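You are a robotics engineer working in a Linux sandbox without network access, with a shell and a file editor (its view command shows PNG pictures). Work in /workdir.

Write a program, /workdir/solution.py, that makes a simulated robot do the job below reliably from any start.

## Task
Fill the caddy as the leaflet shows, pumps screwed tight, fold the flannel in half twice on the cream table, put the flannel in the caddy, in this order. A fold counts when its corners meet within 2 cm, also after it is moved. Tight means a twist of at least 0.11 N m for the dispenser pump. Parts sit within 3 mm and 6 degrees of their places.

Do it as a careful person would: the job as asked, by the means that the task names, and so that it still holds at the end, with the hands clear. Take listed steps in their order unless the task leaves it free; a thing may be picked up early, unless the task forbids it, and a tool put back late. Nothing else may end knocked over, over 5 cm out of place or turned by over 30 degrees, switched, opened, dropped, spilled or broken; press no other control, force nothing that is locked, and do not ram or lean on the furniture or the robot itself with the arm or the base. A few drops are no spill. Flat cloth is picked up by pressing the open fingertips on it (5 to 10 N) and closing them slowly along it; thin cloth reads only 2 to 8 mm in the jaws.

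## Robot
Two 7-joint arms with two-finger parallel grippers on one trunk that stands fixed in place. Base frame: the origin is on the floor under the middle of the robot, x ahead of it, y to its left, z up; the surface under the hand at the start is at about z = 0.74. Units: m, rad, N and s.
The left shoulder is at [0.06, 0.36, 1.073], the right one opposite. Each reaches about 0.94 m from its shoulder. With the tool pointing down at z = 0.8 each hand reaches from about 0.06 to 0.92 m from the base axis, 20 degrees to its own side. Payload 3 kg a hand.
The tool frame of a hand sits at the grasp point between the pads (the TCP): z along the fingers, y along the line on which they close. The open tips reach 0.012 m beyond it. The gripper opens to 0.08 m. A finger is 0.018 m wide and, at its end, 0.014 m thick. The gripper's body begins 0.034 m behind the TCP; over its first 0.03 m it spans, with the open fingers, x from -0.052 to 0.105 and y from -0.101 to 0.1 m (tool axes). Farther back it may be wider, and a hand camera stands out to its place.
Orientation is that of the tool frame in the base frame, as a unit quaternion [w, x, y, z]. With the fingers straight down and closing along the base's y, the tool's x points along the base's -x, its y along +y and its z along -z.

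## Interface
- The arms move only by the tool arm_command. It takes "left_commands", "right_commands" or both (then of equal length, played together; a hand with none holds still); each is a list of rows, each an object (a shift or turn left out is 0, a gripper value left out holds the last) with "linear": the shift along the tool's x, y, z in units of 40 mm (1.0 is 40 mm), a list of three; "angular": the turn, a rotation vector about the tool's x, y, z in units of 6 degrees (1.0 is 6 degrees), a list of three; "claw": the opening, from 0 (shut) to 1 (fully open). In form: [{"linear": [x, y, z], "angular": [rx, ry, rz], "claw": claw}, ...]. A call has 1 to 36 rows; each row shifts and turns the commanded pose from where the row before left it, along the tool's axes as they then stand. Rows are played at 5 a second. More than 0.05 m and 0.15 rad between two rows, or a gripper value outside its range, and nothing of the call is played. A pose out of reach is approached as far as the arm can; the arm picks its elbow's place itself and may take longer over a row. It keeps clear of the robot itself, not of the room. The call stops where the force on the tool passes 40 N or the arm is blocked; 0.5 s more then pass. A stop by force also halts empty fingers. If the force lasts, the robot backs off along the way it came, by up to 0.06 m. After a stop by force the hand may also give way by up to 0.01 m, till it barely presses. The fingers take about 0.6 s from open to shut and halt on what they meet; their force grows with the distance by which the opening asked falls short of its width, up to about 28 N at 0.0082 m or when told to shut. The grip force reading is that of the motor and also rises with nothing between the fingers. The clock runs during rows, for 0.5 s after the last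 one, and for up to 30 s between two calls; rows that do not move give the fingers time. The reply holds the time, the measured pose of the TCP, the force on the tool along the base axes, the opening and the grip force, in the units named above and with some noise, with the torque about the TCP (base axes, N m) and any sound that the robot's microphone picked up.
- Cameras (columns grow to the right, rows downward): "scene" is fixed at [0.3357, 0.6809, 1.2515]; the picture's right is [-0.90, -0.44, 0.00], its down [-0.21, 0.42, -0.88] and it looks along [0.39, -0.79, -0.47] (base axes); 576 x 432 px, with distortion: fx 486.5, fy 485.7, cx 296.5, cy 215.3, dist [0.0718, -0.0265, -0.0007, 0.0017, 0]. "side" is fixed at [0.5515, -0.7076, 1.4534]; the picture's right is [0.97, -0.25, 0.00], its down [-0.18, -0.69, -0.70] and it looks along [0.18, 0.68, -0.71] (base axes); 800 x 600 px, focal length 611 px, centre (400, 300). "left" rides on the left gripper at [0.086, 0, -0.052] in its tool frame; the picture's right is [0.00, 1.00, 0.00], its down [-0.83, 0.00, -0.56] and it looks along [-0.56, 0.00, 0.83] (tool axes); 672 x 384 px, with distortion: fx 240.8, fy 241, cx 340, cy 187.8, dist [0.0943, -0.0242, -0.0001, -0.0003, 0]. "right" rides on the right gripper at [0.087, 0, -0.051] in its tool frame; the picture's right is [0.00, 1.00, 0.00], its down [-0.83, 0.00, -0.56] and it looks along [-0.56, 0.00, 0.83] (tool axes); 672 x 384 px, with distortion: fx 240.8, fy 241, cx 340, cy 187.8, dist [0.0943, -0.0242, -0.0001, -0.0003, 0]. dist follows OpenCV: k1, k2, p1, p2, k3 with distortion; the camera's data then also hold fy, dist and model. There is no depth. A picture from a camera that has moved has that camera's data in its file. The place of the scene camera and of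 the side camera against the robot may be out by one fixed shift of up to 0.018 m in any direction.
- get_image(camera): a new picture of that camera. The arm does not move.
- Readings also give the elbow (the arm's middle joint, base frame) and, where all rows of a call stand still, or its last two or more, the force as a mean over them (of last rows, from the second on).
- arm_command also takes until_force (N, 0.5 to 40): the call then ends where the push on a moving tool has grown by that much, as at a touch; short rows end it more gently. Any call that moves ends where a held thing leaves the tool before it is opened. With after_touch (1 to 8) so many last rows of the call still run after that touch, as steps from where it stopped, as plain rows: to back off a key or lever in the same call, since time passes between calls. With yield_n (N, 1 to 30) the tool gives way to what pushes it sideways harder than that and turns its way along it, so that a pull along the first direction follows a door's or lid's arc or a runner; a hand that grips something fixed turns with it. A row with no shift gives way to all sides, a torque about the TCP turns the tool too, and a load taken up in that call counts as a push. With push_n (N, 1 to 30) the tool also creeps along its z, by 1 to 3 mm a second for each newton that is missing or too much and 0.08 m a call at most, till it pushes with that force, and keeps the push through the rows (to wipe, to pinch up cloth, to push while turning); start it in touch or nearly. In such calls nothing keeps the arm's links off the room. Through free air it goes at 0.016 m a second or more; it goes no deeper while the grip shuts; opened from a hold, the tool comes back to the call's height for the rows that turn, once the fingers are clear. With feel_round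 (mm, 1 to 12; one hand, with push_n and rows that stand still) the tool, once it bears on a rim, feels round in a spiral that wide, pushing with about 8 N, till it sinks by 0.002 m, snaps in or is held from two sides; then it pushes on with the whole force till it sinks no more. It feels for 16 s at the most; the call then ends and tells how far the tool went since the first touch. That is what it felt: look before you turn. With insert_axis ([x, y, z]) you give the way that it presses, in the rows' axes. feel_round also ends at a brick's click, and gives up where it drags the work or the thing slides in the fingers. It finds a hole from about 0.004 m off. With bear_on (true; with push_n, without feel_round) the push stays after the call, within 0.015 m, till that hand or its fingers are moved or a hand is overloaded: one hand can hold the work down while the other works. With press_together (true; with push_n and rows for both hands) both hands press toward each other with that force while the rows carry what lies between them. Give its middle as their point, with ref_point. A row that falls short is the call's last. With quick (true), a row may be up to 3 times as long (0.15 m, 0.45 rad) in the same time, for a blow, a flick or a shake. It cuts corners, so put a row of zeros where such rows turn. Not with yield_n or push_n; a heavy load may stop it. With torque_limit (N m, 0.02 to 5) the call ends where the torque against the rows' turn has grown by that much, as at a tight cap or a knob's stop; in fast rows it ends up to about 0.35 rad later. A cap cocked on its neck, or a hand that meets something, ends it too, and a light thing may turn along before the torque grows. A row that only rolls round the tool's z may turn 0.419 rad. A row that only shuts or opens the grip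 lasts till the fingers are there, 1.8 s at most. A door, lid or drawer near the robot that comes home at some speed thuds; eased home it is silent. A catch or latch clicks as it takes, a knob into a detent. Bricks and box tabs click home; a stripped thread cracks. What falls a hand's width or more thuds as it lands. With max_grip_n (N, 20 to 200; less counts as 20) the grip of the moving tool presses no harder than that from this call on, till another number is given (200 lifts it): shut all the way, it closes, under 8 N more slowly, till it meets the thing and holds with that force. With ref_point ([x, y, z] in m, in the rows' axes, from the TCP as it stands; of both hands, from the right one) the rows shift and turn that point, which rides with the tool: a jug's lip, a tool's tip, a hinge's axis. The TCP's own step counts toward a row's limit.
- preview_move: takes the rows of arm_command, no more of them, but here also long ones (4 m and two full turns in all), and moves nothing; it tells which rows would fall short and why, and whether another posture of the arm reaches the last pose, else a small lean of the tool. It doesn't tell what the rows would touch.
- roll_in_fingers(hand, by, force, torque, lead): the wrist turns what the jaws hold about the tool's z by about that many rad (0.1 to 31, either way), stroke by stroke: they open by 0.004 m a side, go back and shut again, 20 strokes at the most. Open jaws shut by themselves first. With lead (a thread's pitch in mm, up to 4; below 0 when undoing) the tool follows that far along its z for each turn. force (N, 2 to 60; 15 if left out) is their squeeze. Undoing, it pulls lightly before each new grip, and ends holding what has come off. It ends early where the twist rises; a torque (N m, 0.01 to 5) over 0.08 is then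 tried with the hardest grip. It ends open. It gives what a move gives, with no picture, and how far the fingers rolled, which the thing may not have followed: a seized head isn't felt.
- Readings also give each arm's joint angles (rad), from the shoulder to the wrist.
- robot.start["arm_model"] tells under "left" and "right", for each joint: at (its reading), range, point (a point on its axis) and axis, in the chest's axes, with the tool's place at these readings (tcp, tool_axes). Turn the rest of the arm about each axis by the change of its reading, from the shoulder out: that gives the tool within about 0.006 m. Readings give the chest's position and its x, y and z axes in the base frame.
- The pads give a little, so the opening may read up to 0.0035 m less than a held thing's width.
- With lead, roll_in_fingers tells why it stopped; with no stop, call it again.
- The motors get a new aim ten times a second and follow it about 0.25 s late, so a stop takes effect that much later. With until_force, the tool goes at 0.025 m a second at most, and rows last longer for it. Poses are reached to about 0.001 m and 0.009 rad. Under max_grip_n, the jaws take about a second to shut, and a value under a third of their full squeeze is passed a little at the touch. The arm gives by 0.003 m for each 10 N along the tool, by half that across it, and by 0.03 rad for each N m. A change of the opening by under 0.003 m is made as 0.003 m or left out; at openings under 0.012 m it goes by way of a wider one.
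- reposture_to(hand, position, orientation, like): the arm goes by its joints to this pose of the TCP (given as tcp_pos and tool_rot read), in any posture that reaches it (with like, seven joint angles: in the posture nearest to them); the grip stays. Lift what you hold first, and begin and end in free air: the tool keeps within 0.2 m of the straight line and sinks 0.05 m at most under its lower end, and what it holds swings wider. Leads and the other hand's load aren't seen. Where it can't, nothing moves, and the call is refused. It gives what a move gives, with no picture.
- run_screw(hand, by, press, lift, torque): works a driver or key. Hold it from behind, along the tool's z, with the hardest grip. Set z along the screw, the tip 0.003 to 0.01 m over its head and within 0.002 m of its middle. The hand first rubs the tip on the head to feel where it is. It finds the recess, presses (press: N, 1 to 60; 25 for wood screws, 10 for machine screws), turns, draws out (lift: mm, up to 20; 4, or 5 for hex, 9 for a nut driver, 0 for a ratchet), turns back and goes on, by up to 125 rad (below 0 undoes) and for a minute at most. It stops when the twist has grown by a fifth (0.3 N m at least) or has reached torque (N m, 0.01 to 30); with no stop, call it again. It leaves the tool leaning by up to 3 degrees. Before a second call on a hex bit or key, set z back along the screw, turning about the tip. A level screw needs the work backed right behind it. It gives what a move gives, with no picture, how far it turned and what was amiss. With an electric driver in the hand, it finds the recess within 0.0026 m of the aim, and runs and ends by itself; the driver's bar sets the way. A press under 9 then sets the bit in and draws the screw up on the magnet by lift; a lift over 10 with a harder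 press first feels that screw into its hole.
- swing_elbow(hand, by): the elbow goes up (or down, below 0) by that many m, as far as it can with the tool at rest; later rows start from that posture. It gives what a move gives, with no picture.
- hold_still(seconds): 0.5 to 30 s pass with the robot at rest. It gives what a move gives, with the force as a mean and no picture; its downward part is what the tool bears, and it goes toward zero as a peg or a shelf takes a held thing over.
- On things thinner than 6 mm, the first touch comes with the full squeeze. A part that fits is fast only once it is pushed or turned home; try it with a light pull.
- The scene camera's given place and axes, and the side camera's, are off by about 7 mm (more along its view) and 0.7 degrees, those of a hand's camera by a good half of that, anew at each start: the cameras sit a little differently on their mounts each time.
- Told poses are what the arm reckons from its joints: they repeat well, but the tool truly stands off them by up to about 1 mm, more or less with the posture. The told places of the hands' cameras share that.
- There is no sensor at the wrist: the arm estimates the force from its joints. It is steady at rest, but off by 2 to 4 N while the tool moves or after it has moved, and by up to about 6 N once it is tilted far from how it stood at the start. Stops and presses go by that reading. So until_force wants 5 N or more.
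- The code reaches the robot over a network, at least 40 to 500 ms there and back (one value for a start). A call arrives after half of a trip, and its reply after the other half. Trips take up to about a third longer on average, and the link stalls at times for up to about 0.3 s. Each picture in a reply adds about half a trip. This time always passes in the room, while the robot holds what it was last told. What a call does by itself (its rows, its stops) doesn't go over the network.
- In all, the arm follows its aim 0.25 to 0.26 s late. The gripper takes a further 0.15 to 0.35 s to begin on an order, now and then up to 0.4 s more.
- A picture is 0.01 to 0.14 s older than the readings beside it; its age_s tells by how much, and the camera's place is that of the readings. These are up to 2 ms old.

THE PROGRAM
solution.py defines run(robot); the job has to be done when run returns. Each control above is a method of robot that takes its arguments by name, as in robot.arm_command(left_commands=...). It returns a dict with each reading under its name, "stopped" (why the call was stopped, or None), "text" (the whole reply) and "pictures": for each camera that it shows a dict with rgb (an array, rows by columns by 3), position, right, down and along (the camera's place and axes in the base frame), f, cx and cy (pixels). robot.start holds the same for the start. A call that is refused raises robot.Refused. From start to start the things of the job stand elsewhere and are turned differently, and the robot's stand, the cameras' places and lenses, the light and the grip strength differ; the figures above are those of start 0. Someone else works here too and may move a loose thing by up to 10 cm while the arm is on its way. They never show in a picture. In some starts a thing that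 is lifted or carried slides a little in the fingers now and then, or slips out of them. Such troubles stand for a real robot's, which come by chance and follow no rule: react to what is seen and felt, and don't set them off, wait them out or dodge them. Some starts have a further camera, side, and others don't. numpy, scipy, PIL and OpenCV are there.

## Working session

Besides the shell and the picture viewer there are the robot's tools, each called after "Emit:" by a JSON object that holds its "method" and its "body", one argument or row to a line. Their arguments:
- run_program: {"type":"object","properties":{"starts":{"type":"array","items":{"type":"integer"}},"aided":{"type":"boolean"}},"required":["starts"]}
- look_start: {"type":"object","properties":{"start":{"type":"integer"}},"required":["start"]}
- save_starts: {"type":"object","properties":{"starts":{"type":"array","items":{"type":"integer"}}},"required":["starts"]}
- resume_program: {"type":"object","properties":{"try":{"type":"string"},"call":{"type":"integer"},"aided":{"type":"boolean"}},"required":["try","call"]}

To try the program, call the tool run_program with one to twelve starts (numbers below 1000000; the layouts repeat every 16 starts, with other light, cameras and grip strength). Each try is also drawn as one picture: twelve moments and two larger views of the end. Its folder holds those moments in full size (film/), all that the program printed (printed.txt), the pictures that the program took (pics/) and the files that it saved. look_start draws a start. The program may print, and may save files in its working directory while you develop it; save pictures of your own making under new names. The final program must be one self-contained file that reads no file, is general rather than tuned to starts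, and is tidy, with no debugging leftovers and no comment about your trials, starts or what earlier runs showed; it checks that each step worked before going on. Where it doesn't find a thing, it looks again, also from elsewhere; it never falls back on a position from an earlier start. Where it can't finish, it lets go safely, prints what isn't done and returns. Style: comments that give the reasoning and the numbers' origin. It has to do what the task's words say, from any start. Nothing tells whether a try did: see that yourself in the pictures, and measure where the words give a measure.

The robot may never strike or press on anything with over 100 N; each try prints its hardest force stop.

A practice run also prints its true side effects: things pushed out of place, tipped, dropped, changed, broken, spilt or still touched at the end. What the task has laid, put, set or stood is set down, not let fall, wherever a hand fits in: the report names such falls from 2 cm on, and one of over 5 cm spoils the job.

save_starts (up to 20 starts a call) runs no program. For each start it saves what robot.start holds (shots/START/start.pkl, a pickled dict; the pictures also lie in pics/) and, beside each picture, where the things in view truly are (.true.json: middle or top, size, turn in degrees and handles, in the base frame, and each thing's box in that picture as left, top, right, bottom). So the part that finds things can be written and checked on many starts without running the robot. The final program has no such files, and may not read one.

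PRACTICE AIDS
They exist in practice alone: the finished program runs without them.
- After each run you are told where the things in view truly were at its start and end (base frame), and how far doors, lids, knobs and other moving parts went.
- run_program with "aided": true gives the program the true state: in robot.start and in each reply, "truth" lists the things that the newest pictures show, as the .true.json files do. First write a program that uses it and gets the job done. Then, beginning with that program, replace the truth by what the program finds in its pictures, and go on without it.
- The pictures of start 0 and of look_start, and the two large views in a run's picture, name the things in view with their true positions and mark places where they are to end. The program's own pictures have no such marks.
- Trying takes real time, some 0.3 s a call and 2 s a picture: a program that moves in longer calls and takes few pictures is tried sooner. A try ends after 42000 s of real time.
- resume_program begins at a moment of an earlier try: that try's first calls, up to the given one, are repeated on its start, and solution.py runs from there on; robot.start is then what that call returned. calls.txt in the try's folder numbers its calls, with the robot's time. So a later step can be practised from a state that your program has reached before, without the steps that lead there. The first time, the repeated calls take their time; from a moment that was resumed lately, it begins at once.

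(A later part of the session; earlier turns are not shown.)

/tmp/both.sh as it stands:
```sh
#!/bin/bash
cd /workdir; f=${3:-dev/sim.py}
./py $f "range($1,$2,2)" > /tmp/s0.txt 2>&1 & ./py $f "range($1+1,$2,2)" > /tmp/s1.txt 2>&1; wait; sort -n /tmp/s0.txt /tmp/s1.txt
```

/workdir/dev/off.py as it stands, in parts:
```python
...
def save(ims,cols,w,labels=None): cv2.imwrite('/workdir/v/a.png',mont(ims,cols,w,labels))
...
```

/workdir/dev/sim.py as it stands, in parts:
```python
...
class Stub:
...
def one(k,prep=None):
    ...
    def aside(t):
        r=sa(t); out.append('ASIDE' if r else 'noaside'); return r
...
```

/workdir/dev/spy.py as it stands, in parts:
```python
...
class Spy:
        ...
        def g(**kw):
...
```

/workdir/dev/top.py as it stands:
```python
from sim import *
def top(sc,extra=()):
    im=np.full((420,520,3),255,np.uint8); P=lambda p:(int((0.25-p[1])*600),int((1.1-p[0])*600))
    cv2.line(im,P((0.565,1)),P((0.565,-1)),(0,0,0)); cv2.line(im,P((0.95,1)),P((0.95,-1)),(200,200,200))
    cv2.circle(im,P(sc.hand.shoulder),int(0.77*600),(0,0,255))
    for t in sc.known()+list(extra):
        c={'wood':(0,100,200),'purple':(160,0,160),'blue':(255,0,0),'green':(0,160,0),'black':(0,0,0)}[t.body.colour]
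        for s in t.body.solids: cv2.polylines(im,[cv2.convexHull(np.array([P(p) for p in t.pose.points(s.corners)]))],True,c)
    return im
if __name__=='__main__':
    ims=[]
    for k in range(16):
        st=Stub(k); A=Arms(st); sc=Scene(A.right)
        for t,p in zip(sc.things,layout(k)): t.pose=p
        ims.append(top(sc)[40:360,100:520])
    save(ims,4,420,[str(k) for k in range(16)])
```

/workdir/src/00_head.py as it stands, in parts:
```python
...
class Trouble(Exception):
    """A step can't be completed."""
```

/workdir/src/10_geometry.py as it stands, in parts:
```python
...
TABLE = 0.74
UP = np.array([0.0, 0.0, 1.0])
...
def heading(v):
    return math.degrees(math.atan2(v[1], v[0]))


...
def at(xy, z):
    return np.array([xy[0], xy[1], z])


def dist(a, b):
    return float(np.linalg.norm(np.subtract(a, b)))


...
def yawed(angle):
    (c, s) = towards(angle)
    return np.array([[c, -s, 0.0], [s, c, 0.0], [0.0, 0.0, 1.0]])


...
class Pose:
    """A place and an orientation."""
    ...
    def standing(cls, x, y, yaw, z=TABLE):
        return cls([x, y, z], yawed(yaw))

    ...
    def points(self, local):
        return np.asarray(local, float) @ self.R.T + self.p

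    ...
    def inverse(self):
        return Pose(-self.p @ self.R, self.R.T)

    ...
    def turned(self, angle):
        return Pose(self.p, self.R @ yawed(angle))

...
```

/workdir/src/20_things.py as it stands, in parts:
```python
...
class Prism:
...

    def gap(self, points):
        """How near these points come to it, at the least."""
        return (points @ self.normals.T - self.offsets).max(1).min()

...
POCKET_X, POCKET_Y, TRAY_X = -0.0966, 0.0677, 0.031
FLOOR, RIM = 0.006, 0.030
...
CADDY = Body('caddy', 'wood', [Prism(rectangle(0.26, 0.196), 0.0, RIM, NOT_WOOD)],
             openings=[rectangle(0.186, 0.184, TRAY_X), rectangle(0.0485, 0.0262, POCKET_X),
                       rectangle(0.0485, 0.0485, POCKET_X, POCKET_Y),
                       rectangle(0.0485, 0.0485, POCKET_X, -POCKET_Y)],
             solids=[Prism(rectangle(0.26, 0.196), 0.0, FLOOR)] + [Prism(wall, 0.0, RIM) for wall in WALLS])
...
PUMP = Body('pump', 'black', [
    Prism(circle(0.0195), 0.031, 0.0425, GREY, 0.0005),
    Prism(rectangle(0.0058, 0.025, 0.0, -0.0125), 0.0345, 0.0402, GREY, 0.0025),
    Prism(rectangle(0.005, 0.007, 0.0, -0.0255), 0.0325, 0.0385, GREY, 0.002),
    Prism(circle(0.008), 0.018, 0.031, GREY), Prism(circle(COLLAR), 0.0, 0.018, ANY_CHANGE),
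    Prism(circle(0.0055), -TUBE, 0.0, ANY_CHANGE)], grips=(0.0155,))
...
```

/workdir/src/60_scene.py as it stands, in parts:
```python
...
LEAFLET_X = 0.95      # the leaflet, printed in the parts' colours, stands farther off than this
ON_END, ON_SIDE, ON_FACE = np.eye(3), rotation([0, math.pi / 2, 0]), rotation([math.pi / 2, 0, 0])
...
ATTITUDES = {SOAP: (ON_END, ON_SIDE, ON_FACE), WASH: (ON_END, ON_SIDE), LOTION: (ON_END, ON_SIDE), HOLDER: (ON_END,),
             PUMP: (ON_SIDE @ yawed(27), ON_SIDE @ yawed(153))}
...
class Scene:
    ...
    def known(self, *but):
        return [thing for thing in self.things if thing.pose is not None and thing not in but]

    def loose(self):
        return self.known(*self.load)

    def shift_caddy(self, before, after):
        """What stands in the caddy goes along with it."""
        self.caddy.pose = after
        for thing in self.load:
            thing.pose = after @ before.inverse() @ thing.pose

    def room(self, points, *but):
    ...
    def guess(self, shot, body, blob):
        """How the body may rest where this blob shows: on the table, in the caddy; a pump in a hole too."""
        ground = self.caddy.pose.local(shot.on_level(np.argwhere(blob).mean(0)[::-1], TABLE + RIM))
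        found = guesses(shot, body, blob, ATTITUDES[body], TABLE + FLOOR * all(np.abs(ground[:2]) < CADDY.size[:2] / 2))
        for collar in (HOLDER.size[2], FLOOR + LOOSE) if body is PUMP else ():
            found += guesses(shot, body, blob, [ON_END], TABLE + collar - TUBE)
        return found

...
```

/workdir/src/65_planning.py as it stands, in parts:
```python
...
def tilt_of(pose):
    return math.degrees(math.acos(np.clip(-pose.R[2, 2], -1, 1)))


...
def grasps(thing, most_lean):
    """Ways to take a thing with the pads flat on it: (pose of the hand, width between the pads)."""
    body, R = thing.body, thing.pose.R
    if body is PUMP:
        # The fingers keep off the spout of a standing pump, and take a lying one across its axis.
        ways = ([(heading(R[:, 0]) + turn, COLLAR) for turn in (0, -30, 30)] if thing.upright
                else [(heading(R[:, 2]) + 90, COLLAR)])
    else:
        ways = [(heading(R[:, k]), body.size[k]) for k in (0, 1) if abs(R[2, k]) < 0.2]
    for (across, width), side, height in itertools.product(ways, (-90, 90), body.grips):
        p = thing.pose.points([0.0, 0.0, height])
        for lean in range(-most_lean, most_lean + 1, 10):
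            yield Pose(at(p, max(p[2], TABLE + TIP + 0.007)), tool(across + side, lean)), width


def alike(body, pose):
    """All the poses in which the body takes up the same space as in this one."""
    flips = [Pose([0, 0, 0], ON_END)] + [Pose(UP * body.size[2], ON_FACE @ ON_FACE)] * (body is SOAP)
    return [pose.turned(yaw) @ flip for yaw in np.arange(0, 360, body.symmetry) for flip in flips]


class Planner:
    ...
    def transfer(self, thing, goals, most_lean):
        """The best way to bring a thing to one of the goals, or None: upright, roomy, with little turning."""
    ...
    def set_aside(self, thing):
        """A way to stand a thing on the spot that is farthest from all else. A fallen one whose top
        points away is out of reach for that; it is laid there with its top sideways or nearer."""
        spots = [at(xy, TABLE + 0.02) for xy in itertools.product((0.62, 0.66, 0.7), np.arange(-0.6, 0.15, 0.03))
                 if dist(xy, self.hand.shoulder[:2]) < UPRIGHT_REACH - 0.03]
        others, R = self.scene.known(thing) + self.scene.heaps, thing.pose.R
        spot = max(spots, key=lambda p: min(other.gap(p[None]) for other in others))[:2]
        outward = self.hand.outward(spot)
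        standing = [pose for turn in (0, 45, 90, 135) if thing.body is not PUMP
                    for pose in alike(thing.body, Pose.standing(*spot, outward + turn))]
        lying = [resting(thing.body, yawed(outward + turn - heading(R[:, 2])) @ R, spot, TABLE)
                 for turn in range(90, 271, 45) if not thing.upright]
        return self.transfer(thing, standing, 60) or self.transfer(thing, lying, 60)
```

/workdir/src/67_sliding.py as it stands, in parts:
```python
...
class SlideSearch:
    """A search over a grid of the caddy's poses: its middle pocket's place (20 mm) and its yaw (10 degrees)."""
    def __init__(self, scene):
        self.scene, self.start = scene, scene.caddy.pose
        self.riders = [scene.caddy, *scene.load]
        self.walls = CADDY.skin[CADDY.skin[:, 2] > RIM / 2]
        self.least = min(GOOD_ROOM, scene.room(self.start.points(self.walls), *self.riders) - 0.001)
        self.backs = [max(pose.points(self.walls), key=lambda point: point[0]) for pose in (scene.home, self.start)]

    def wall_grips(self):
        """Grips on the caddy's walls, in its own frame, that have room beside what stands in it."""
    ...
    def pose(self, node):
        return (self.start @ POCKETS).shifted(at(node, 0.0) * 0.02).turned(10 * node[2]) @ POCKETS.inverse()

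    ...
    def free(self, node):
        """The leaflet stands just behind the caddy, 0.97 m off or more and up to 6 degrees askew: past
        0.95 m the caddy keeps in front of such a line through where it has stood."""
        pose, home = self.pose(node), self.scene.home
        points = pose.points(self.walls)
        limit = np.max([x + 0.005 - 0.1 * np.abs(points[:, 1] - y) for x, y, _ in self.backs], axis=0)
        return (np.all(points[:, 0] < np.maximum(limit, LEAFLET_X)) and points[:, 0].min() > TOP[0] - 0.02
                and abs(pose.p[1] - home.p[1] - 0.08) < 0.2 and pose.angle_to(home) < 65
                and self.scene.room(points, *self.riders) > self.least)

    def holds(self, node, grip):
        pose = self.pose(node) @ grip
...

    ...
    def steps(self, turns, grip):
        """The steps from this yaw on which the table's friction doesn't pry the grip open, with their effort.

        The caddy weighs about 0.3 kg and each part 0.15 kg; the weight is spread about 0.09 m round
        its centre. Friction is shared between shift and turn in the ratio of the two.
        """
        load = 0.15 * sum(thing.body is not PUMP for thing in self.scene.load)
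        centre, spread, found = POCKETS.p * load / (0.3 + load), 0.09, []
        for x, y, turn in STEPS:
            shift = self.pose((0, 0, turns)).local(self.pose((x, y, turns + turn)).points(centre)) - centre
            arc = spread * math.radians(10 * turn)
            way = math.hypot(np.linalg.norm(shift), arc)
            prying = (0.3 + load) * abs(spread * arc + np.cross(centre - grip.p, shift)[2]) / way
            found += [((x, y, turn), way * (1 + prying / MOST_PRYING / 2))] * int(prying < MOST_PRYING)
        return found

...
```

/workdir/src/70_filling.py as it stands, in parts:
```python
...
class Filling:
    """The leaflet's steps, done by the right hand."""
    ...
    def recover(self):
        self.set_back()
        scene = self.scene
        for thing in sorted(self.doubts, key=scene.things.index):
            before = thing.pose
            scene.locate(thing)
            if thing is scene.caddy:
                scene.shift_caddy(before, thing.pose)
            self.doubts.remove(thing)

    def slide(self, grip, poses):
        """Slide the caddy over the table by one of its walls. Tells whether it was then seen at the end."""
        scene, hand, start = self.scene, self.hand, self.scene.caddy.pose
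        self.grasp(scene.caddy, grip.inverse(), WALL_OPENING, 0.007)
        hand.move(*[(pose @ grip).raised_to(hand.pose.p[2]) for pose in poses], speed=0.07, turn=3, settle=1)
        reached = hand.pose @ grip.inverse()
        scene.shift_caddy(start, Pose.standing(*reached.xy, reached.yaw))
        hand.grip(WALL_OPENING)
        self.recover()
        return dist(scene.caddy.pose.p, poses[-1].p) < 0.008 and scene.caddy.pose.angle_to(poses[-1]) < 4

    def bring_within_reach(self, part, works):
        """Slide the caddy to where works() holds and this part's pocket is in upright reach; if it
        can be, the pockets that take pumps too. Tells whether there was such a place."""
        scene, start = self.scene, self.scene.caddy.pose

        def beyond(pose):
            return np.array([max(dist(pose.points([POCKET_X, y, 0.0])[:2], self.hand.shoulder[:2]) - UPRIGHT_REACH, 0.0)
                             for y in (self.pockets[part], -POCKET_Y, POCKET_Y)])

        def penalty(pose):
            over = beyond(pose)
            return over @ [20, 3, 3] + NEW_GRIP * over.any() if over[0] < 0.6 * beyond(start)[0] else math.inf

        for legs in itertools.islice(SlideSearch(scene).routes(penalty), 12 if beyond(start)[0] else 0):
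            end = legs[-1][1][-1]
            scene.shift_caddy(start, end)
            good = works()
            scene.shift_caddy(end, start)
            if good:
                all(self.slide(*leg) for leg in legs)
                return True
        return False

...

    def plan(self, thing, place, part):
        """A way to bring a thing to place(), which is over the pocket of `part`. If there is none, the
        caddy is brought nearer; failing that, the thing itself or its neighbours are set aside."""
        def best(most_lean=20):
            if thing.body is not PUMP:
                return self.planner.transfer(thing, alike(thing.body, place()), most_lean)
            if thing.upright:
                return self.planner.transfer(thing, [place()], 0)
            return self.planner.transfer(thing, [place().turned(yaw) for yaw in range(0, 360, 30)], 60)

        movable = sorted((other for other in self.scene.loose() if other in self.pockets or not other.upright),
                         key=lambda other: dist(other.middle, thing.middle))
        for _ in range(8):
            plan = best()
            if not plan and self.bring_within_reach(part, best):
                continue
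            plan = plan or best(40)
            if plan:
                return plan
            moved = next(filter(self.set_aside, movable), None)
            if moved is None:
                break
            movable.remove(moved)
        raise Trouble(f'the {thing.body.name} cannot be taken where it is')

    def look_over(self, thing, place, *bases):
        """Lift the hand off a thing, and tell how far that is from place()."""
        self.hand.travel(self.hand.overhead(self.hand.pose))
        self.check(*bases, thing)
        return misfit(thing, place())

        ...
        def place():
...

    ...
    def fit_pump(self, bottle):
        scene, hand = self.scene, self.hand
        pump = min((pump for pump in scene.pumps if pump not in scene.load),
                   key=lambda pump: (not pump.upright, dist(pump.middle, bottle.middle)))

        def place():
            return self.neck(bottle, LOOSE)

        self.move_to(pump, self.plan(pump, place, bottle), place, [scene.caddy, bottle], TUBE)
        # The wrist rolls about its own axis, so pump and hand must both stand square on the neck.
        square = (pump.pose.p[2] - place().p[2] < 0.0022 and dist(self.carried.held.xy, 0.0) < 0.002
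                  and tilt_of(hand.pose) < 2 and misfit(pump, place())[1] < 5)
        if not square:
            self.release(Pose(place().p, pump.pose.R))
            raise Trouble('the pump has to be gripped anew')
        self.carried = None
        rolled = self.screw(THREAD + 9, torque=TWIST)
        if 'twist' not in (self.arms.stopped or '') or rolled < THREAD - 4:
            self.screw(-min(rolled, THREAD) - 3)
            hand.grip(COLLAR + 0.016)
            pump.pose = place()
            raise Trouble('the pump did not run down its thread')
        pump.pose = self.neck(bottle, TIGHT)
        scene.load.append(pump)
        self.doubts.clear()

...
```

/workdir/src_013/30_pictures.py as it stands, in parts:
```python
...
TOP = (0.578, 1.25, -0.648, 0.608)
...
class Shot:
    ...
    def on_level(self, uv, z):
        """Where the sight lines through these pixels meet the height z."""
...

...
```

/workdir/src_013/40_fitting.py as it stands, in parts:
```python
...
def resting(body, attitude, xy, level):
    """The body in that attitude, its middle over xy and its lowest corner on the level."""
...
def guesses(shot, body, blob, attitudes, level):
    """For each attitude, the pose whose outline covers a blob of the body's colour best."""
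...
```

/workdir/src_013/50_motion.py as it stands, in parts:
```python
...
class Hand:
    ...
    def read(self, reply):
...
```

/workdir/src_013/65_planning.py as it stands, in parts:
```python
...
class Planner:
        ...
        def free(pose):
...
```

View /workdir/v/a.png

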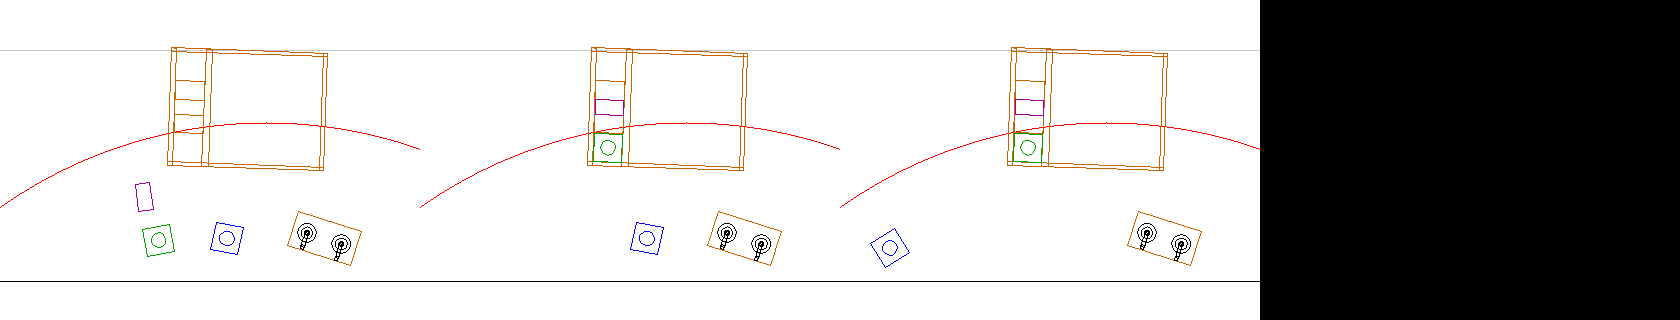

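```bash
cd /workdir && python3 - <<'E'
def sub(f,a,b):
    s=open(f).read(); assert s.count(a)==1,(f,a,s.count(a)); open(f,'w').write(s.replace(a,b))
f='src/67_sliding.py'
sub(f,"""        self.backs = [max(pose.points(self.walls), key=lambda point: point[0]) for pose in (scene.home, self.start)]
""","""        # The leaflet stands just behind the caddy, up to 6 degrees askew. Past LEAFLET_X the caddy
        # keeps in front of any such line that clears where it has stood.
        stood = np.vstack([pose.points(self.walls) for pose in (scene.home, self.start)])
        self.ys = np.arange(TOP[2], TOP[3], 0.01)
        lines = stood[:, 0] + 0.005 - 0.1 * np.abs(self.ys[:, None] - stood[:, 1])
        self.backs = np.maximum(lines.max(1), LEAFLET_X)
""")
sub(f,'''        """The leaflet stands just behind the caddy, 0.97 m off or more and up to 6 degrees askew: past
        0.95 m the caddy keeps in front of such a line through where it has stood."""
''','')
sub(f,"""        limit = np.max([x + 0.005 - 0.1 * np.abs(points[:, 1] - y) for x, y, _ in self.backs], axis=0)
        return (np.all(points[:, 0] < np.maximum(limit, LEAFLET_X)) and""","""        return (np.all(points[:, 0] < np.interp(points[:, 1], self.ys, self.backs)) and""")
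E
/tmp/both.sh 0 16;  /tmp/both.sh 16 48
```

```text
0 SLIDE(-36,17,40) soap 9/64 wash 0/-14 tion 0/-90 pump 0/2 pump 0/8 SLIDE(-10,-14,-20) SLIDE(23,17,-10) off -23,19,9 low 3.4 [] t140 cpu9
1 soap 0/-101 wash 0/-5 tion 10/-73 SLIDE(-15,53,-10) SLIDE(-109,-2,-29) pump 0/23 pump 0/29 SLIDE(125,-30,40) off 0,20,0 low 3.5 [] t139 cpu7
2 SLIDE(-30,-45,30) soap 0/-8 wash 0/-106 tion 10/2 SLIDE(-73,0,-19) pump 0/16 pump 0/22 SLIDE(83,24,-9) off -19,-19,0 low 3.5 [] t142 cpu14
3 soap 19/74 wash 0/48 SLIDE(0,80,0) SLIDE(-159,0,0) tion 0/-19 pump 0/6 pump 0/11 SLIDE(156,-79,9) off -3,0,10 low 3.5 [] t150 cpu13
4 SLIDE(-46,-75,20) soap 19/-9 wash 0/-6 tion 0/-18 SLIDE(0,80,0) SLIDE(-16,-3,-10) SLIDE(0,40,0) SLIDE(-73,21,-19) pump 0/18 pump 0/24 SLIDE(116,-42,10) off -19,20,0 low 3.5 [] t171 cpu11
5 soap 9/-110 wash 0/-18 SLIDE(-136,80,-10) tion 0/-80 pump 0/2 pump 0/7 SLIDE(133,-78,20) off -3,2,10 low 3.5 [] t137 cpu10
6 soap 19/-87 wash 0/6 SLIDE(-143,96,10) tion 0/0 pump 0/2 pump 0/7 SLIDE(143,-96,-9) off 0,0,0 low 3.4 [] t143 cpu13
7 soap 19/-88 wash 0/-13 SLIDE(-140,80,0) tion 0/-96 pump 0/26 pump 0/2 SLIDE(136,-80,9) off -3,0,10 low 3.4 [] t141 cpu13
8 soap 19/-111 wash 0/57 SLIDE(0,39,0) SLIDE(-3,-23,10) SLIDE(0,220,0) SLIDE(-183,-20,10) tion 0/-21 pump 0/8 pump 0/13 SLIDE(186,-216,-19) off 0,0,0 low 3.4 [] t189 cpu18
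9 soap 0/52 wash 0/-94 SLIDE(-33,217,-20) SLIDE(-70,-51,29) tion 0/-71 pump 0/0 pump 0/6 SLIDE(84,74,-10) SLIDE(0,-239,0) off -19,0,0 low 3.4 [] t166 cpu15
10 soap 9/-53 wash 0/-8 SLIDE(-99,20,0) tion 0/-74 pump 0/21 pump 0/27 SLIDE(96,-40,9) off -3,-20,10 low 3.5 [] t130 cpu11
11 SLIDE(-50,-86,30) soap 0/37 wash 0/6 tion 9/31 SLIDE(-16,99,-10) SLIDE(-72,6,-19) pump 0/6 pump 0/12 SLIDE(140,0,0) off 0,20,0 low 3.4 [] t148 cpu17
12 SLIDE(-34,-89,40) soap 0/61 wash 0/-89 tion 9/11 SLIDE(-109,62,-29) pump 0/25 pump 0/1 SLIDE(140,0,0) off -4,-26,10 low 3.4 [] t143 cpu17
13 soap 0/77 wash 0/-15 SLIDE(-16,179,-10) SLIDE(-71,-48,30) tion 0/-72 pump 0/21 pump 0/-3 SLIDE(68,-110,-20) off -20,19,0 low 3.4 [] t155 cpu14
14 SLIDE(-53,-21,40) soap 0/-74 wash 0/-3 tion 19/-36 pump 0/0 pump 0/5 SLIDE(-16,95,-10) SLIDE(70,-74,-29) off 0,0,0 low 3.0 [] t146 cpu15
15 soap 29/-43 ASIDE soap 10/-90 wash 0/-4 tion 0/-103 ASIDE SLIDE(-71,50,30) tion 0/0 pump 0/18 pump 0/-6 SLIDE(51,89,-29) SLIDE(0,-140,0) off -20,0,0 low 3.4 [] t184 cpu26
16 SLIDE(8,-70,29) soap 9/-112 wash 0/-8 SLIDE(-136,100,-9) tion 0/68 pump 0/25 pump 0/0 SLIDE(127,-50,-19) off 0,-20,0 low 3.4 [] t153 cpu17
17 SLIDE(-44,-46,60) soap 0/-5 wash 0/-22 tion 0/61 pump 0/-16 pump 0/-11 SLIDE(40,21,-50) off -3,-24,10 low 3.5 [] t130 cpu12
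18 soap 0/-103 wash 0/-38 SLIDE(-60,-20,0) tion 0/19 pump 0/-14 pump 0/-9 SLIDE(39,40,0) off -20,19,0 low 3.4 [] t129 cpu7
19 soap 0/85 wash 0/-37 SLIDE(-33,197,-19) SLIDE(-140,0,0) tion 0/-8 pump 0/40 pump 0/44 SLIDE(173,-197,19) off 0,0,0 low 3.4 [] t159 cpu18
20 SLIDE(-50,-99,30) soap 0/59 wash 0/-34 tion 0/0 pump 0/-9 pump 0/-3 SLIDE(0,39,0) SLIDE(50,59,-30) off 0,0,0 low 3.0 [] t136 cpu12
21 soap 0/42 wash 0/-33 tion 9/24 SLIDE(-40,-39,0) pump 0/8 pump 0/14 SLIDE(40,40,0) off 0,0,0 low 3.0 [] t120 cpu5
22 SLIDE(-31,-91,30) soap 0/-14 wash 0/-15 SLIDE(0,200,0) SLIDE(-52,-65,29) tion 0/-33 pump 0/-19 pump 0/-13 SLIDE(63,-62,-59) off -20,-19,0 low 3.4 [] t172 cpu28
23 soap 0/-93 wash 0/0 SLIDE(-120,100,0) tion 0/-3 pump 0/20 pump 0/26 SLIDE(96,-80,9) off -23,19,10 low 3.5 [] t135 cpu11
24 soap 19/-91 wash 0/0 SLIDE(-139,40,0) tion 0/-85 pump 0/24 pump 0/29 SLIDE(116,-60,9) off -23,-20,9 low 3.5 [] t132 cpu10
25 SLIDE(-30,-98,30) soap 0/-47 wash 0/-13 tion 9/-29 RE FAIL the pump cannot be taken where it is low 4.1 [] t74 cpu12
26 soap 0/42 wash 0/-3 SLIDE(-33,116,-20) SLIDE(-46,-36,19) tion 0/-88 pump 0/-12 pump 0/-6 SLIDE(60,-60,0) off -19,19,0 low 3.4 [] t144 cpu10
27 soap 0/45 wash 0/-43 tion 9/-26 RE FAIL the pump cannot be taken where it is low 3.0 [] t57 cpu4
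28 SLIDE(-91,177,60) soap 0/142 wash 0/-31 tion 9/6 SLIDE(0,-60,0) pump 0/-6 pump 0/-1 SLIDE(87,-138,-50) off -3,-20,9 low 3.4 [] t168 cpu13
29 soap 0/31 wash 0/9 SLIDE(-16,218,-10) SLIDE(-51,-66,29) tion 0/-77 pump 0/-2 pump 0/3 SLIDE(51,46,-30) SLIDE(16,-198,10) off 0,0,0 low 3.0 [] t164 cpu12
30 soap 19/-105 wash 0/-11 SLIDE(-140,80,0) tion 0/7 pump 0/9 pump 0/14 SLIDE(136,-81,10) off -3,-1,10 low 3.5 [] t138 cpu10
31 SLIDE(-47,-68,20) soap 0/53 wash 0/-98 SLIDE(0,260,0) SLIDE(-123,-20,10) tion 9/64 pump 0/-7 pump 0/0 SLIDE(170,-171,-29) off 0,0,0 low 3.0 [] t177 cpu29
32 SLIDE(-47,27,20) soap 9/-3 wash 0/-17 tion 10/-101 RE FAIL the pump cannot be taken where it is low 3.1 [] t75 cpu8
33 SLIDE(-36,56,39) soap 20/39 wash 0/-13 tion 0/76 pump 0/-14 pump 0/-8 SLIDE(12,-36,-30) off -23,19,9 low 3.4 [] t128 cpu11
34 soap 19/63 ASIDE soap 0/-90 wash 0/-2 tion 9/-29 SLIDE(-72,-7,-20) pump 0/-6 pump 0/-1 SLIDE(72,7,19) off 0,0,0 low 3.4 [] t148 cpu6
35 soap 9/35 wash 0/-3 tion 0/-35 ASIDE SLIDE(-115,46,-9) tion 0/0 pump 0/24 pump 0/29 SLIDE(115,-26,10) off 0,20,0 low 3.5 [] t137 cpu12
36 soap 0/51 wash 0/-98 SLIDE(-75,-26,-10) tion 0/21 pump 0/-8 pump 0/-3 SLIDE(55,26,9) off -20,0,0 low 3.4 [] t128 cpu7
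37 SLIDE(-50,-2,30) soap 19/-11 wash 0/-36 tion 9/-85 SLIDE(0,80,0) SLIDE(-43,-35,9) pump 0/24 pump 0/0 SLIDE(93,-41,-39) off 0,0,0 low 3.4 [] t163 cpu20
38 SLIDE(-43,-103,10) soap 0/-17 wash 0/52 SLIDE(0,260,0) SLIDE(-75,-64,40) tion 0/-23 pump 0/7 pump 0/13 SLIDE(115,-95,-39) off -3,-3,10 low 3.4 [] t171 cpu29
39 soap 0/65 wash 0/-9 SLIDE(-16,15,-10) SLIDE(0,60,0) SLIDE(-54,0,29) tion 0/26 pump 0/-4 pump 0/0 SLIDE(70,-76,-20) off 0,0,0 low 3.0 [] t161 cpu12
40 SLIDE(-64,211,59) soap 0/143 wash 0/9 SLIDE(-89,-55,-20) tion 0/6 pump 0/21 pump 0/25 SLIDE(26,-64,-20) SLIDE(127,-92,-19) off 0,0,0 low 3.0 [] t179 cpu20
41 soap 19/-99 ASIDE soap 0/0 wash 0/5 tion 9/-17 SLIDE(0,40,0) SLIDE(-40,-40,0) pump 0/5 pump 0/11 SLIDE(20,19,0) off -20,19,0 low 3.4 [] t150 cpu12
42 soap 0/-37 wash 0/-17 SLIDE(-133,37,-20) tion 0/-58 pump 0/17 pump 0/22 SLIDE(109,-52,30) off -24,-14,9 low 3.0 [] t132 cpu8
43 soap 39/-24 wash 0/-24 tion 0/14 ASIDE SLIDE(-110,20,-29) tion 0/0 pump 0/14 pump 0/18 SLIDE(110,-20,30) off 0,0,0 low 3.4 [] t140 cpu14
44 SLIDE(-111,124,40) soap 20/-7 wash 0/4 tion 0/-69 pump 0/-16 pump 0/-10 SLIDE(86,-117,-29) off -25,7,10 low 3.4 [] t146 cpu15
45 SLIDE(-30,61,30) SLIDE(-17,-33,29) soap 19/65 wash 0/-40 tion 0/5 pump 0/-18 pump 0/-13 SLIDE(44,-10,-49) off -3,17,10 low 3.5 [] t145 cpu32
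46 SLIDE(-6,-102,19) soap 0/11 wash 0/7 SLIDE(-16,220,-10) SLIDE(-140,0,0) tion 0/58 pump 0/24 pump 0/29 SLIDE(163,-117,-9) off 0,0,0 low 3.0 [] t167 cpu25
47 soap 19/-84 wash 0/-23 SLIDE(11,168,20) SLIDE(-159,0,0) tion 0/-20 pump 0/14 pump 0/20 SLIDE(123,44,-9) SLIDE(0,-200,0) off -24,13,10 low 3.5 [] t157 cpu17
```

```bash
cd /workdir && python3 - <<'E'
def sub(f,a,b):
    s=open(f).read(); assert s.count(a)==1,(f,a,s.count(a)); open(f,'w').write(s.replace(a,b))
f='src/60_scene.py'
sub(f,'''    def shift_caddy(self, before, after):
        """What stands in the caddy goes along with it."""
        self.caddy.pose = after
        for thing in self.load:
            thing.pose = after @ before.inverse() @ thing.pose
''','''    def riders(self):
        """The caddy and all that stands in it."""
        return [thing for thing in self.known() if self.caddy.under(thing.middle)]

    def shift_caddy(self, pose):
        shift = pose @ self.caddy.pose.inverse()
        for thing in self.riders():
            thing.pose = shift @ thing.pose
''')
sub(f,'''        ground = self.caddy.pose.local(shot.on_level(np.argwhere(blob).mean(0)[::-1], TABLE + RIM))
        found = guesses(shot, body, blob, ATTITUDES[body], TABLE + FLOOR * all(np.abs(ground[:2]) < CADDY.size[:2] / 2))
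''','''        in_caddy = self.caddy.under(shot.on_level(np.argwhere(blob).mean(0)[::-1], TABLE + RIM))
        found = guesses(shot, body, blob, ATTITUDES[body], TABLE + FLOOR * in_caddy)
''')
sub('src/20_things.py','''    def gap(self, points):
        local = self.pose.local(points)''','''    def under(self, point):
        return all(np.abs(self.pose.local(point)[:2]) < self.body.size[:2] / 2)

    def gap(self, points):
        local = self.pose.local(points)''')
f='src/67_sliding.py'
sub(f,"self.riders = [scene.caddy, *scene.load]","self.riders = scene.riders()")
sub(f,"sum(thing.body is not PUMP for thing in self.scene.load)","sum(thing.body not in (CADDY, PUMP) for thing in self.riders)")
f='src/70_filling.py'
sub(f,"""                scene.shift_caddy(before, thing.pose)
""","""                thing.pose, seen = before, thing.pose
                scene.shift_caddy(seen)
""")
sub(f,"scene, hand, start = self.scene, self.hand, self.scene.caddy.pose\n        self.grasp","scene, hand = self.scene, self.hand\n        self.grasp")
sub(f,"scene.shift_caddy(start, Pose.standing(*reached.xy, reached.yaw))","scene.shift_caddy(Pose.standing(*reached.xy, reached.yaw))")
sub(f,"""            end = legs[-1][1][-1]
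            scene.shift_caddy(start, end)
            good = works()
            scene.shift_caddy(end, start)
""","""            scene.shift_caddy(legs[-1][1][-1])
            good = works()
            scene.shift_caddy(start)
""")
s=open(f).read()
a=s.index("    def plan("); b=s.index("    def look_over(")
s=s[:a]+'''    def plan(self, thing, place, part):
        """A way to bring a thing to place(), which is over the pocket of `part`, with the fingers
        nearly upright; for that the caddy is brought nearer. Failing that the fingers lean more, or
        the thing itself or its neighbours are set aside. A pump taken so is gripped anew on its bottle."""
        def upright():
            return thing.upright and self.planner.transfer(thing, alike(thing.body, place()), 20 * (thing.body is not PUMP))

        def leaning():
            if thing.body is PUMP:
                return self.planner.transfer(thing, [place().turned(yaw) for yaw in range(0, 360, 30)], 60)
            return self.planner.transfer(thing, alike(thing.body, place()), 40)

        movable = sorted((other for other in self.scene.loose() if other in self.pockets or not other.upright),
                         key=lambda other: dist(other.middle, thing.middle))
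        for _ in range(8):
            plan = upright()
            if not plan and (self.bring_within_reach(part, upright) or self.bring_within_reach(part, leaning)):
                continue
            plan = plan or leaning()
            if plan:
                return plan
            moved = next(filter(self.set_aside, movable), None)
            if moved is None:
                break
            movable.remove(moved)
        raise Trouble(f'the {thing.body.name} cannot be taken where it is')

'''+s[b:]
open(f,'w').write(s)
E
cat > dev/simfall.py <<'E'
from sim import *
def prep(k):
    def f(sc):
        r=np.random.RandomState(k); which=k%4; t=[sc.soap,sc.wash,sc.lotion,sc.pumps[0]][which]
        if which>0: sc.soap.pose=sc.caddy.pose@Pose.standing(POCKET_X,0,0,FLOOR)
        if which>1: sc.wash.pose=sc.caddy.pose@Pose.standing(POCKET_X,-POCKET_Y,0,FLOOR)
        if which>2: sc.lotion.pose=sc.caddy.pose@Pose.standing(POCKET_X,POCKET_Y,0,FLOOR)
        A=[a for a in ATTITUDES[t.body] if a is not ON_END]
        while True:
            xy=np.array([r.uniform(.6,.88),r.uniform(-.42,0.0)]); t.pose=resting(t.body,yawed(r.uniform(0,360))@A[r.randint(len(A))],xy,TABLE+FLOOR*sc.caddy.under(at(xy,0)))
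            P=t.pose.points(t.body.skin)
            if min(o.gap(P+[0,0,0.004]) for o in sc.known(t))>0.003 and P[:,0].min()>0.57: break
        print(k,'   fallen',t.body.name,xy,'top',round(heading(t.pose.R[:,2])),'in' if sc.caddy.under(at(xy,0)) else '')
    return f
import sim; L0=sim.layout; sim.layout=lambda k:L0((k//4*5+k)%16)
for k in eval(sys.argv[1]): one(k,prep(k))
E
./py dev/sim.py '[25,27,32]' & ./py dev/sim.py '[4,15,8]'; wait; /tmp/both.sh 0 24 dev/simfall.py
```

```text
4 SLIDE(-46,-75,20) soap 19/-9 wash 0/-6 tion 0/-18 SLIDE(0,79,0) SLIDE(-16,-3,-9) SLIDE(0,39,0) SLIDE(-73,21,-19) pump 0/18 pump 0/24 SLIDE(116,-42,10) off -20,20,0 low 3.5 [] t171 cpu12
25 SLIDE(-30,-98,30) soap 0/-47 wash 0/-13 tion 9/-29 RE FAIL the pump cannot be taken where it is low 4.1 [] t74 cpu14
27 soap 0/45 wash 0/-43 tion 9/-26 RE FAIL the pump cannot be taken where it is low 3.0 [] t57 cpu5
32 SLIDE(-47,27,20) soap 9/-3 wash 0/-17 tion 9/-101 RE FAIL the pump cannot be taken where it is low 3.1 [] t75 cpu9
15 SLIDE(-23,-99,10) soap 29/-43 wash 0/-4 SLIDE(-16,259,-9) SLIDE(-139,0,0) tion 0/-103 pump 0/18 pump 0/23 SLIDE(160,40,0) SLIDE(0,-199,0) off -19,0,0 low 3.4 [] t178 cpu22
8 soap 19/-111 wash 0/57 SLIDE(0,39,0) SLIDE(-3,-23,9) SLIDE(0,220,0) SLIDE(-183,-20,9) tion 0/-21 pump 0/8 pump 0/13 SLIDE(186,-216,-20) off 0,0,0 low 3.4 [] t188 cpu19
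  lines = stood[:, 0] + 0.005 - 0.1 * np.abs(self.ys[:, None] - stood[:, 1])
  lines = stood[:, 0] + 0.005 - 0.1 * np.abs(self.ys[:, None] - stood[:, 1])
  return (np.asarray(points, float) - self.p) @ self.R
  return (np.asarray(points, float) - self.p) @ self.R
  return (np.asarray(points, float) - self.p) @ self.R
  return (points @ self.normals.T - self.offsets).max(1).min()
  return Pose(-self.p @ self.R, self.R.T)
  return Pose(-self.p @ self.R, self.R.T)
  return Pose(self.points(other.p), self.R @ other.R)
  return Pose(self.points(other.p), self.R @ other.R)
  return Pose(self.points(other.p), self.R @ other.R)
  return Pose(self.points(other.p), self.R @ other.R)
  return np.asarray(local, float) @ self.R.T + self.p
  return np.asarray(local, float) @ self.R.T + self.p
  return np.asarray(local, float) @ self.R.T + self.p
  return np.asarray(local, float) @ self.R.T + self.p
/workdir/src/10_geometry.py:70: RuntimeWarning: invalid value encountered in matmul
/workdir/src/10_geometry.py:70: RuntimeWarning: invalid value encountered in matmul
/workdir/src/10_geometry.py:70: RuntimeWarning: overflow encountered in matmul
/workdir/src/10_geometry.py:70: RuntimeWarning: overflow encountered in matmul
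/workdir/src/10_geometry.py:73: RuntimeWarning: invalid value encountered in add
/workdir/src/10_geometry.py:73: RuntimeWarning: invalid value encountered in matmul
/workdir/src/10_geometry.py:73: RuntimeWarning: invalid value encountered in matmul
/workdir/src/10_geometry.py:73: RuntimeWarning: overflow encountered in matmul
/workdir/src/10_geometry.py:76: RuntimeWarning: invalid value encountered in matmul
/workdir/src/10_geometry.py:76: RuntimeWarning: invalid value encountered in matmul
/workdir/src/10_geometry.py:76: RuntimeWarning: overflow encountered in matmul
/workdir/src/10_geometry.py:79: RuntimeWarning: invalid value encountered in matmul
/workdir/src/10_geometry.py:79: RuntimeWarning: overflow encountered in matmul
/workdir/src/20_things.py:58: RuntimeWarning: invalid value encountered in matmul
/workdir/src/67_sliding.py:25: RuntimeWarning: invalid value encountered in subtract
/workdir/src/67_sliding.py:25: RuntimeWarning: invalid value encountered in subtract
0    fallen soap [ 0.85 -0.02] top 138 
0 noaside noaside noaside wash 0/-14 ASIDE noaside tion 0/-90 ASIDE noaside FAIL the soap cannot be taken where it is low 10.9 [] t35 cpu13
1    fallen hand wash [ 0.72 -0.12] top 0 
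1 wash 19/-19 ASIDE wash 49/87 ASIDE wash 0/0 tion 10/-73 SLIDE(-15,53,-9) SLIDE(-109,-2,-29) pump 0/23 pump 0/29 SLIDE(125,-30,40) off 0,20,0 low 3.5 [] t158 cpu7
2    fallen hand lotion [ 0.66 -0.16] top 108 
2 tion 50/86 ASIDE SLIDE(-120,-19,0) tion 0/0 pump 0/16 pump 0/22 SLIDE(100,0,0) off -20,-19,0 low 3.5 [] t104 cpu6
3    fallen pump [ 0.64 -0.23] top 78 
3 SLIDE(-16,162,-10) SLIDE(-27,-111,59) pump 0/-18 pump 0/66 ASIDE pump 49/91 RE pump 0/87 SLIDE(24,-70,-50) off -19,-20,0 low 2.0 [] t139 cpu15
4    fallen soap [ 0.87 -0.09] top -48 
4 noaside noaside noaside wash 0/-94 ASIDE noaside tion 0/-71 ASIDE noaside FAIL the soap cannot be taken where it is low 12.8 [] t37 cpu9
5    fallen hand wash [ 0.66 -0.05] top 74 
5 noaside noaside noaside tion 0/-74 ASIDE noaside FAIL the hand wash cannot be taken where it is low 12.8 [] t17 cpu7
6    fallen hand lotion [ 0.85 -0.28] top -64 in
6 tion 39/111 ASIDE tion 0/0 ASIDE tion 0/0 ASIDE FAIL the hand lotion cannot be taken where it is low 3.0 [] t49 cpu18
7    fallen pump [ 0.62 -0.09] top 158 
7 SLIDE(-36,-65,-30) SLIDE(-92,31,-20) pump 0/1 pump 29/133 RE pump 0/26 SLIDE(129,14,49) off 0,-19,0 low 3.3 [] t127 cpu10
8    fallen soap [ 0.84 -0.01] top -47 
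8 noaside noaside noaside wash 0/-106 ASIDE noaside noaside FAIL the soap cannot be taken where it is low 22.0 [] t18 cpu26
9    fallen hand wash [ 0.87 -0.4 ] top -108 
9 noaside noaside noaside tion 0/-19 ASIDE noaside FAIL the hand wash cannot be taken where it is low 19.0 [] t15 cpu4
10    fallen hand lotion [ 0.66 -0.1 ] top 61 
10 tion 30/35 ASIDE SLIDE(-152,66,-19) tion 0/0 pump 0/18 pump 0/24 SLIDE(132,-46,20) off -20,20,0 low -1.8 [] t105 cpu4
11    fallen pump [ 0.86 -0.38] top 81 
11 SLIDE(-113,4,-19) pump 0/7 noaside RE noaside FAIL the pump cannot be taken where it is low 3.5 [] t32 cpu1
12    fallen soap [ 0.64 -0.11] top 5 
12 noaside noaside noaside wash 0/6 ASIDE soap 0/-18 ASIDE tion 0/31 ASIDE FAIL the soap cannot be taken where it is low 2.0 [] t56 cpu59
13    fallen hand wash [ 0.87 -0.01] top 163 
13 noaside noaside noaside tion 0/11 ASIDE noaside FAIL the hand wash cannot be taken where it is low 22.5 [] t14 cpu20
14    fallen hand lotion [ 0.74 -0.1 ] top -47 
14 tion 19/114 ASIDE tion 0/0 ASIDE tion 0/0 ASIDE FAIL the hand lotion cannot be taken where it is low 3.6 [] t47 cpu13
15    fallen pump [ 0.83 -0.03] top 9 
15 SLIDE(-120,155,-60) pump 0/5 noaside RE noaside FAIL the pump cannot be taken where it is low 3.4 [] t36 cpu16
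16    fallen soap [ 0.83 -0.4 ] top 72 in
16 soap 29/75 ASIDE soap 9/0 wash 0/-6 tion 0/-18 ASIDE SLIDE(-152,66,-19) tion 0/0 pump 0/18 pump 0/24 SLIDE(132,-46,20) off -20,20,0 low 3.5 [] t162 cpu14
17    fallen hand wash [ 0.62 -0.09] top -124 
17 wash 0/31 ASIDE wash 0/0 ASIDE wash 0/0 ASIDE tion 0/-80 ASIDE FAIL the hand wash cannot be taken where it is low 5.0 [] t63 cpu8
18    fallen hand lotion [ 0.65 -0.06] top -90 
18 tion 0/65 ASIDE tion 0/0 ASIDE tion 0/0 ASIDE FAIL the hand lotion cannot be taken where it is low 6.0 [] t44 cpu10
19    fallen pump [ 0.63 -0.1 ] top 89 
19 SLIDE(-46,-78,19) SLIDE(0,-39,0) pump 0/2 pump 49/66 RE pump 0/92 SLIDE(0,39,0) SLIDE(26,58,-20) off -20,-20,0 low 3.4 [] t113 cpu8
20    fallen soap [ 0.76 -0.04] top -129 
20 soap 0/27 ASIDE soap 0/0 ASIDE soap 0/0 ASIDE wash 0/-15 ASIDE tion 0/-72 ASIDE FAIL the soap cannot be taken where it is low -0.0 [] t81 cpu28
21    fallen hand wash [ 0.68 -0.14] top 111 
21 wash 49/89 ASIDE wash 0/0 SLIDE(-50,-85,30) SLIDE(-36,-21,-9) tion 9/53 pump 0/0 pump 0/5 SLIDE(16,181,10) SLIDE(70,-74,-29) off 0,0,0 low 3.4 [] t162 cpu19
22    fallen hand lotion [ 0.66 -0.22] top 151 
22 tion 50/136 ASIDE SLIDE(-71,50,29) tion 0/0 pump 0/18 pump 0/-6 SLIDE(51,89,-30) SLIDE(0,-139,0) off -20,0,0 low 3.4 [] t132 cpu11
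23    fallen pump [ 0.74 -0.02] top -84 
23 SLIDE(-116,42,-9) pump 0/8 pump 0/-112 ASIDE pump 50/91 RE pump 0/-97 SLIDE(96,-22,9) off -19,20,0 low 2.0 [] t114 cpu3
```

```bash
cd /workdir && python3 - <<'E'
def sub(f,a,b):
    s=open(f).read(); assert s.count(a)==1,(f,a,s.count(a)); open(f,'w').write(s.replace(a,b))
sub('src/60_scene.py','''        for thing in self.riders():
            thing.pose = shift @ thing.pose
''','''        for thing in self.riders():
            thing.pose = pose if thing is self.caddy else shift @ thing.pose
''')
f='src/65_planning.py'
sub(f,"for k in (0, 1) if abs(R[2, k]) < 0.2]","for k in range(3) if abs(R[2, k]) < 0.2 and body.size[k] < 0.065]")
sub(f,"""        p = thing.pose.points([0.0, 0.0, height])
""","""        p = thing.pose.points(UP * height) if width < 0.05 else thing.middle
""")
sub(f,"for turn in range(90, 271, 45) if","for turn in (60, 90, 120, -60) if")
sub(f,"""A fallen one whose top
        points away is out of reach for that; it is laid there with its top sideways or nearer.\"\"\"""","""For that the hand has to
        lean over a fallen thing's top; where it can't, the thing is first laid there, top sideways.\"\"\"""")
E
cat > /tmp/a.py <<'E'
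from top import *
ims=[]
b=Filling.bring_within_reach
def br(s,part,works):
    r=b(s,part,works)
    if not r and len(s.scene.load)>2 and works.__name__=='leaning':
        ims.append(top(s.scene)[40:360,100:520]); S=SlideSearch(s.scene); G=S.wall_grips()
        print(part.body.name,len(G),[(g.p[:2].round(3).tolist(),round(g.yaw),round(tilt_of(g))) for g in G if S.holds((0,0,0),g)],S.free((0,0,0)))
    return r
Filling.bring_within_reach=br
for k in (25,27,32): one(k)
save(ims[::2],3,420)
E
./py /tmp/a.py;  /tmp/both.sh 0 24 dev/simfall.py | cut -c1-130
```

```text
hand lotion 33 [([0.127, -0.06], -90, 0), ([0.127, -0.06], -90, 15), ([0.127, 0.0], -90, 15)] True
hand lotion 33 [([0.127, -0.06], -90, 0), ([0.127, -0.06], -90, 15), ([0.127, 0.0], -90, 15)] True
25 SLIDE(-30,-98,30) soap 0/-47 wash 0/-13 tion 9/-29 RE FAIL the pump cannot be taken where it is low 4.1 [] t74 cpu16
hand lotion 33 [([0.0, -0.095], 0, 0), ([0.127, 0.0], -90, 15)] True
hand lotion 33 [([0.0, -0.095], 0, 0), ([0.127, 0.0], -90, 15)] True
27 soap 0/45 wash 0/-43 tion 9/-26 RE FAIL the pump cannot be taken where it is low 3.0 [] t57 cpu7
hand lotion 33 [([0.0, -0.095], 0, 0), ([0.127, 0.0], -90, 15), ([0.05, -0.095], 0, 30)] True
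hand lotion 33 [([0.0, -0.095], 0, 0), ([0.127, 0.0], -90, 15), ([0.05, -0.095], 0, 30)] True
32 SLIDE(-47,27,20) soap 9/-3 wash 0/-17 tion 10/-101 RE FAIL the pump cannot be taken where it is low 3.1 [] t75 cpu10
0    fallen soap [ 0.85 -0.02] top 138 
0 noaside noaside noaside wash 0/-14 ASIDE noaside tion 0/-90 ASIDE noaside FAIL the soap cannot be taken where it is low 10.9 [] 
1    fallen hand wash [ 0.72 -0.12] top 0 
1 wash 19/-19 ASIDE wash 39/57 ASIDE wash 0/0 tion 10/-73 SLIDE(-15,53,-10) SLIDE(-109,-2,-29) pump 0/23 pump 0/29 SLIDE(125,-30,4
2    fallen hand lotion [ 0.66 -0.16] top 108 
2 tion 50/86 ASIDE SLIDE(-119,-19,0) tion 0/0 pump 0/16 pump 0/22 SLIDE(100,0,0) off -19,-19,0 low 3.5 [] t104 cpu6
3    fallen pump [ 0.64 -0.23] top 78 
3 SLIDE(-16,162,-10) SLIDE(-27,-111,60) pump 0/-18 pump 0/66 ASIDE pump 39/61 RE pump 0/87 SLIDE(24,-70,-49) off -20,-19,0 low 2.0
4    fallen soap [ 0.87 -0.09] top -48 
4 noaside noaside noaside wash 0/-94 ASIDE noaside tion 0/-71 ASIDE noaside FAIL the soap cannot be taken where it is low 12.8 [] 
5    fallen hand wash [ 0.66 -0.05] top 74 
5 noaside noaside noaside tion 0/-74 ASIDE noaside FAIL the hand wash cannot be taken where it is low 12.8 [] t17 cpu6
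6    fallen hand lotion [ 0.85 -0.28] top -64 in
6 tion 39/111 ASIDE tion 50/117 ASIDE SLIDE(-140,20,0) tion 0/0 pump 0/6 pump 0/12 SLIDE(140,0,0) off 0,20,0 low 3.0 [] t133 cpu6
7    fallen pump [ 0.62 -0.09] top 158 
7 SLIDE(-36,-65,-30) SLIDE(-92,31,-20) pump 0/1 pump 29/133 RE pump 0/26 SLIDE(129,14,50) off 0,-19,0 low 3.3 [] t127 cpu9
8    fallen soap [ 0.84 -0.01] top -47 
8 noaside noaside noaside wash 0/-106 ASIDE noaside tion 0/2 ASIDE noaside FAIL the soap cannot be taken where it is low 15.7 [] t
9    fallen hand wash [ 0.87 -0.4 ] top -108 
9 noaside noaside noaside tion 0/-19 ASIDE noaside FAIL the hand wash cannot be taken where it is low 19.0 [] t15 cpu4
10    fallen hand lotion [ 0.66 -0.1 ] top 61 
10 tion 30/35 ASIDE SLIDE(-152,66,-19) tion 0/0 pump 0/18 pump 0/24 SLIDE(132,-46,20) off -19,19,0 low -1.8 [] t105 cpu4
11    fallen pump [ 0.86 -0.38] top 81 
11 SLIDE(-113,4,-20) pump 0/7 noaside RE noaside FAIL the pump cannot be taken where it is low 3.5 [] t32 cpu1
12    fallen soap [ 0.64 -0.11] top 5 
12 soap 9/-108 ASIDE soap 49/-88 ASIDE SLIDE(-50,-86,30) soap 0/0 wash 0/6 tion 9/31 SLIDE(-16,99,-10) SLIDE(-72,6,-19) pump 0/6 p
13    fallen hand wash [ 0.87 -0.01] top 163 
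13 noaside noaside noaside tion 0/11 ASIDE noaside FAIL the hand wash cannot be taken where it is low 22.5 [] t14 cpu25
14    fallen hand lotion [ 0.74 -0.1 ] top -47 
14 tion 19/-65 ASIDE tion 39/-57 ASIDE SLIDE(-129,86,-29) tion 0/-90 pump 0/21 pump 0/26 SLIDE(129,-66,29) off 0,19,0 low 3.4 [] t
15    fallen pump [ 0.83 -0.03] top 9 
15 SLIDE(-120,155,-60) pump 0/5 noaside RE noaside FAIL the pump cannot be taken where it is low 3.4 [] t36 cpu24
16    fallen soap [ 0.83 -0.4 ] top 72 in
16 soap 29/75 ASIDE soap 9/0 wash 0/-6 tion 0/-18 ASIDE SLIDE(-152,66,-19) tion 0/0 pump 0/18 pump 0/24 SLIDE(132,-46,20) off -19,
17    fallen hand wash [ 0.62 -0.09] top -124 
17 wash 0/31 ASIDE wash 49/117 ASIDE wash 0/0 SLIDE(-136,80,-10) tion 0/-80 pump 0/2 pump 0/7 SLIDE(133,-78,20) off -3,2,10 low 3.
18    fallen hand lotion [ 0.65 -0.06] top -90 
18 tion 0/65 ASIDE tion 50/117 ASIDE SLIDE(-120,0,0) tion 0/0 pump 0/2 pump 0/7 SLIDE(120,0,0) off 0,0,0 low 3.4 [] t128 cpu5
19    fallen pump [ 0.63 -0.1 ] top 89 
19 SLIDE(-46,-78,20) SLIDE(0,-40,0) pump 0/2 pump 49/66 RE pump 0/92 SLIDE(0,40,0) SLIDE(26,58,-19) off -19,-19,0 low 3.4 [] t113 
20    fallen soap [ 0.76 -0.04] top -129 
20 soap 0/-63 ASIDE soap 50/118 ASIDE soap 0/0 wash 0/-15 SLIDE(-16,179,-10) SLIDE(-71,-48,30) tion 0/-72 pump 0/21 pump 0/-3 SLID
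21    fallen hand wash [ 0.68 -0.14] top 111 
21 wash 49/89 ASIDE wash 0/0 SLIDE(-50,-85,30) SLIDE(-36,-21,-10) tion 9/53 pump 0/0 pump 0/5 SLIDE(16,181,10) SLIDE(70,-74,-29) o
22    fallen hand lotion [ 0.66 -0.22] top 151 
22 tion 50/136 ASIDE SLIDE(-71,50,30) tion 0/0 pump 0/18 pump 0/-6 SLIDE(51,89,-29) SLIDE(0,-140,0) off -20,0,0 low 3.4 [] t132 cp
23    fallen pump [ 0.74 -0.02] top -84 
23 SLIDE(-116,42,-9) pump 0/8 pump 0/-112 ASIDE pump 50/61 RE pump 0/-97 SLIDE(96,-22,10) off -19,20,0 low 2.0 [] t113 cpu3
```

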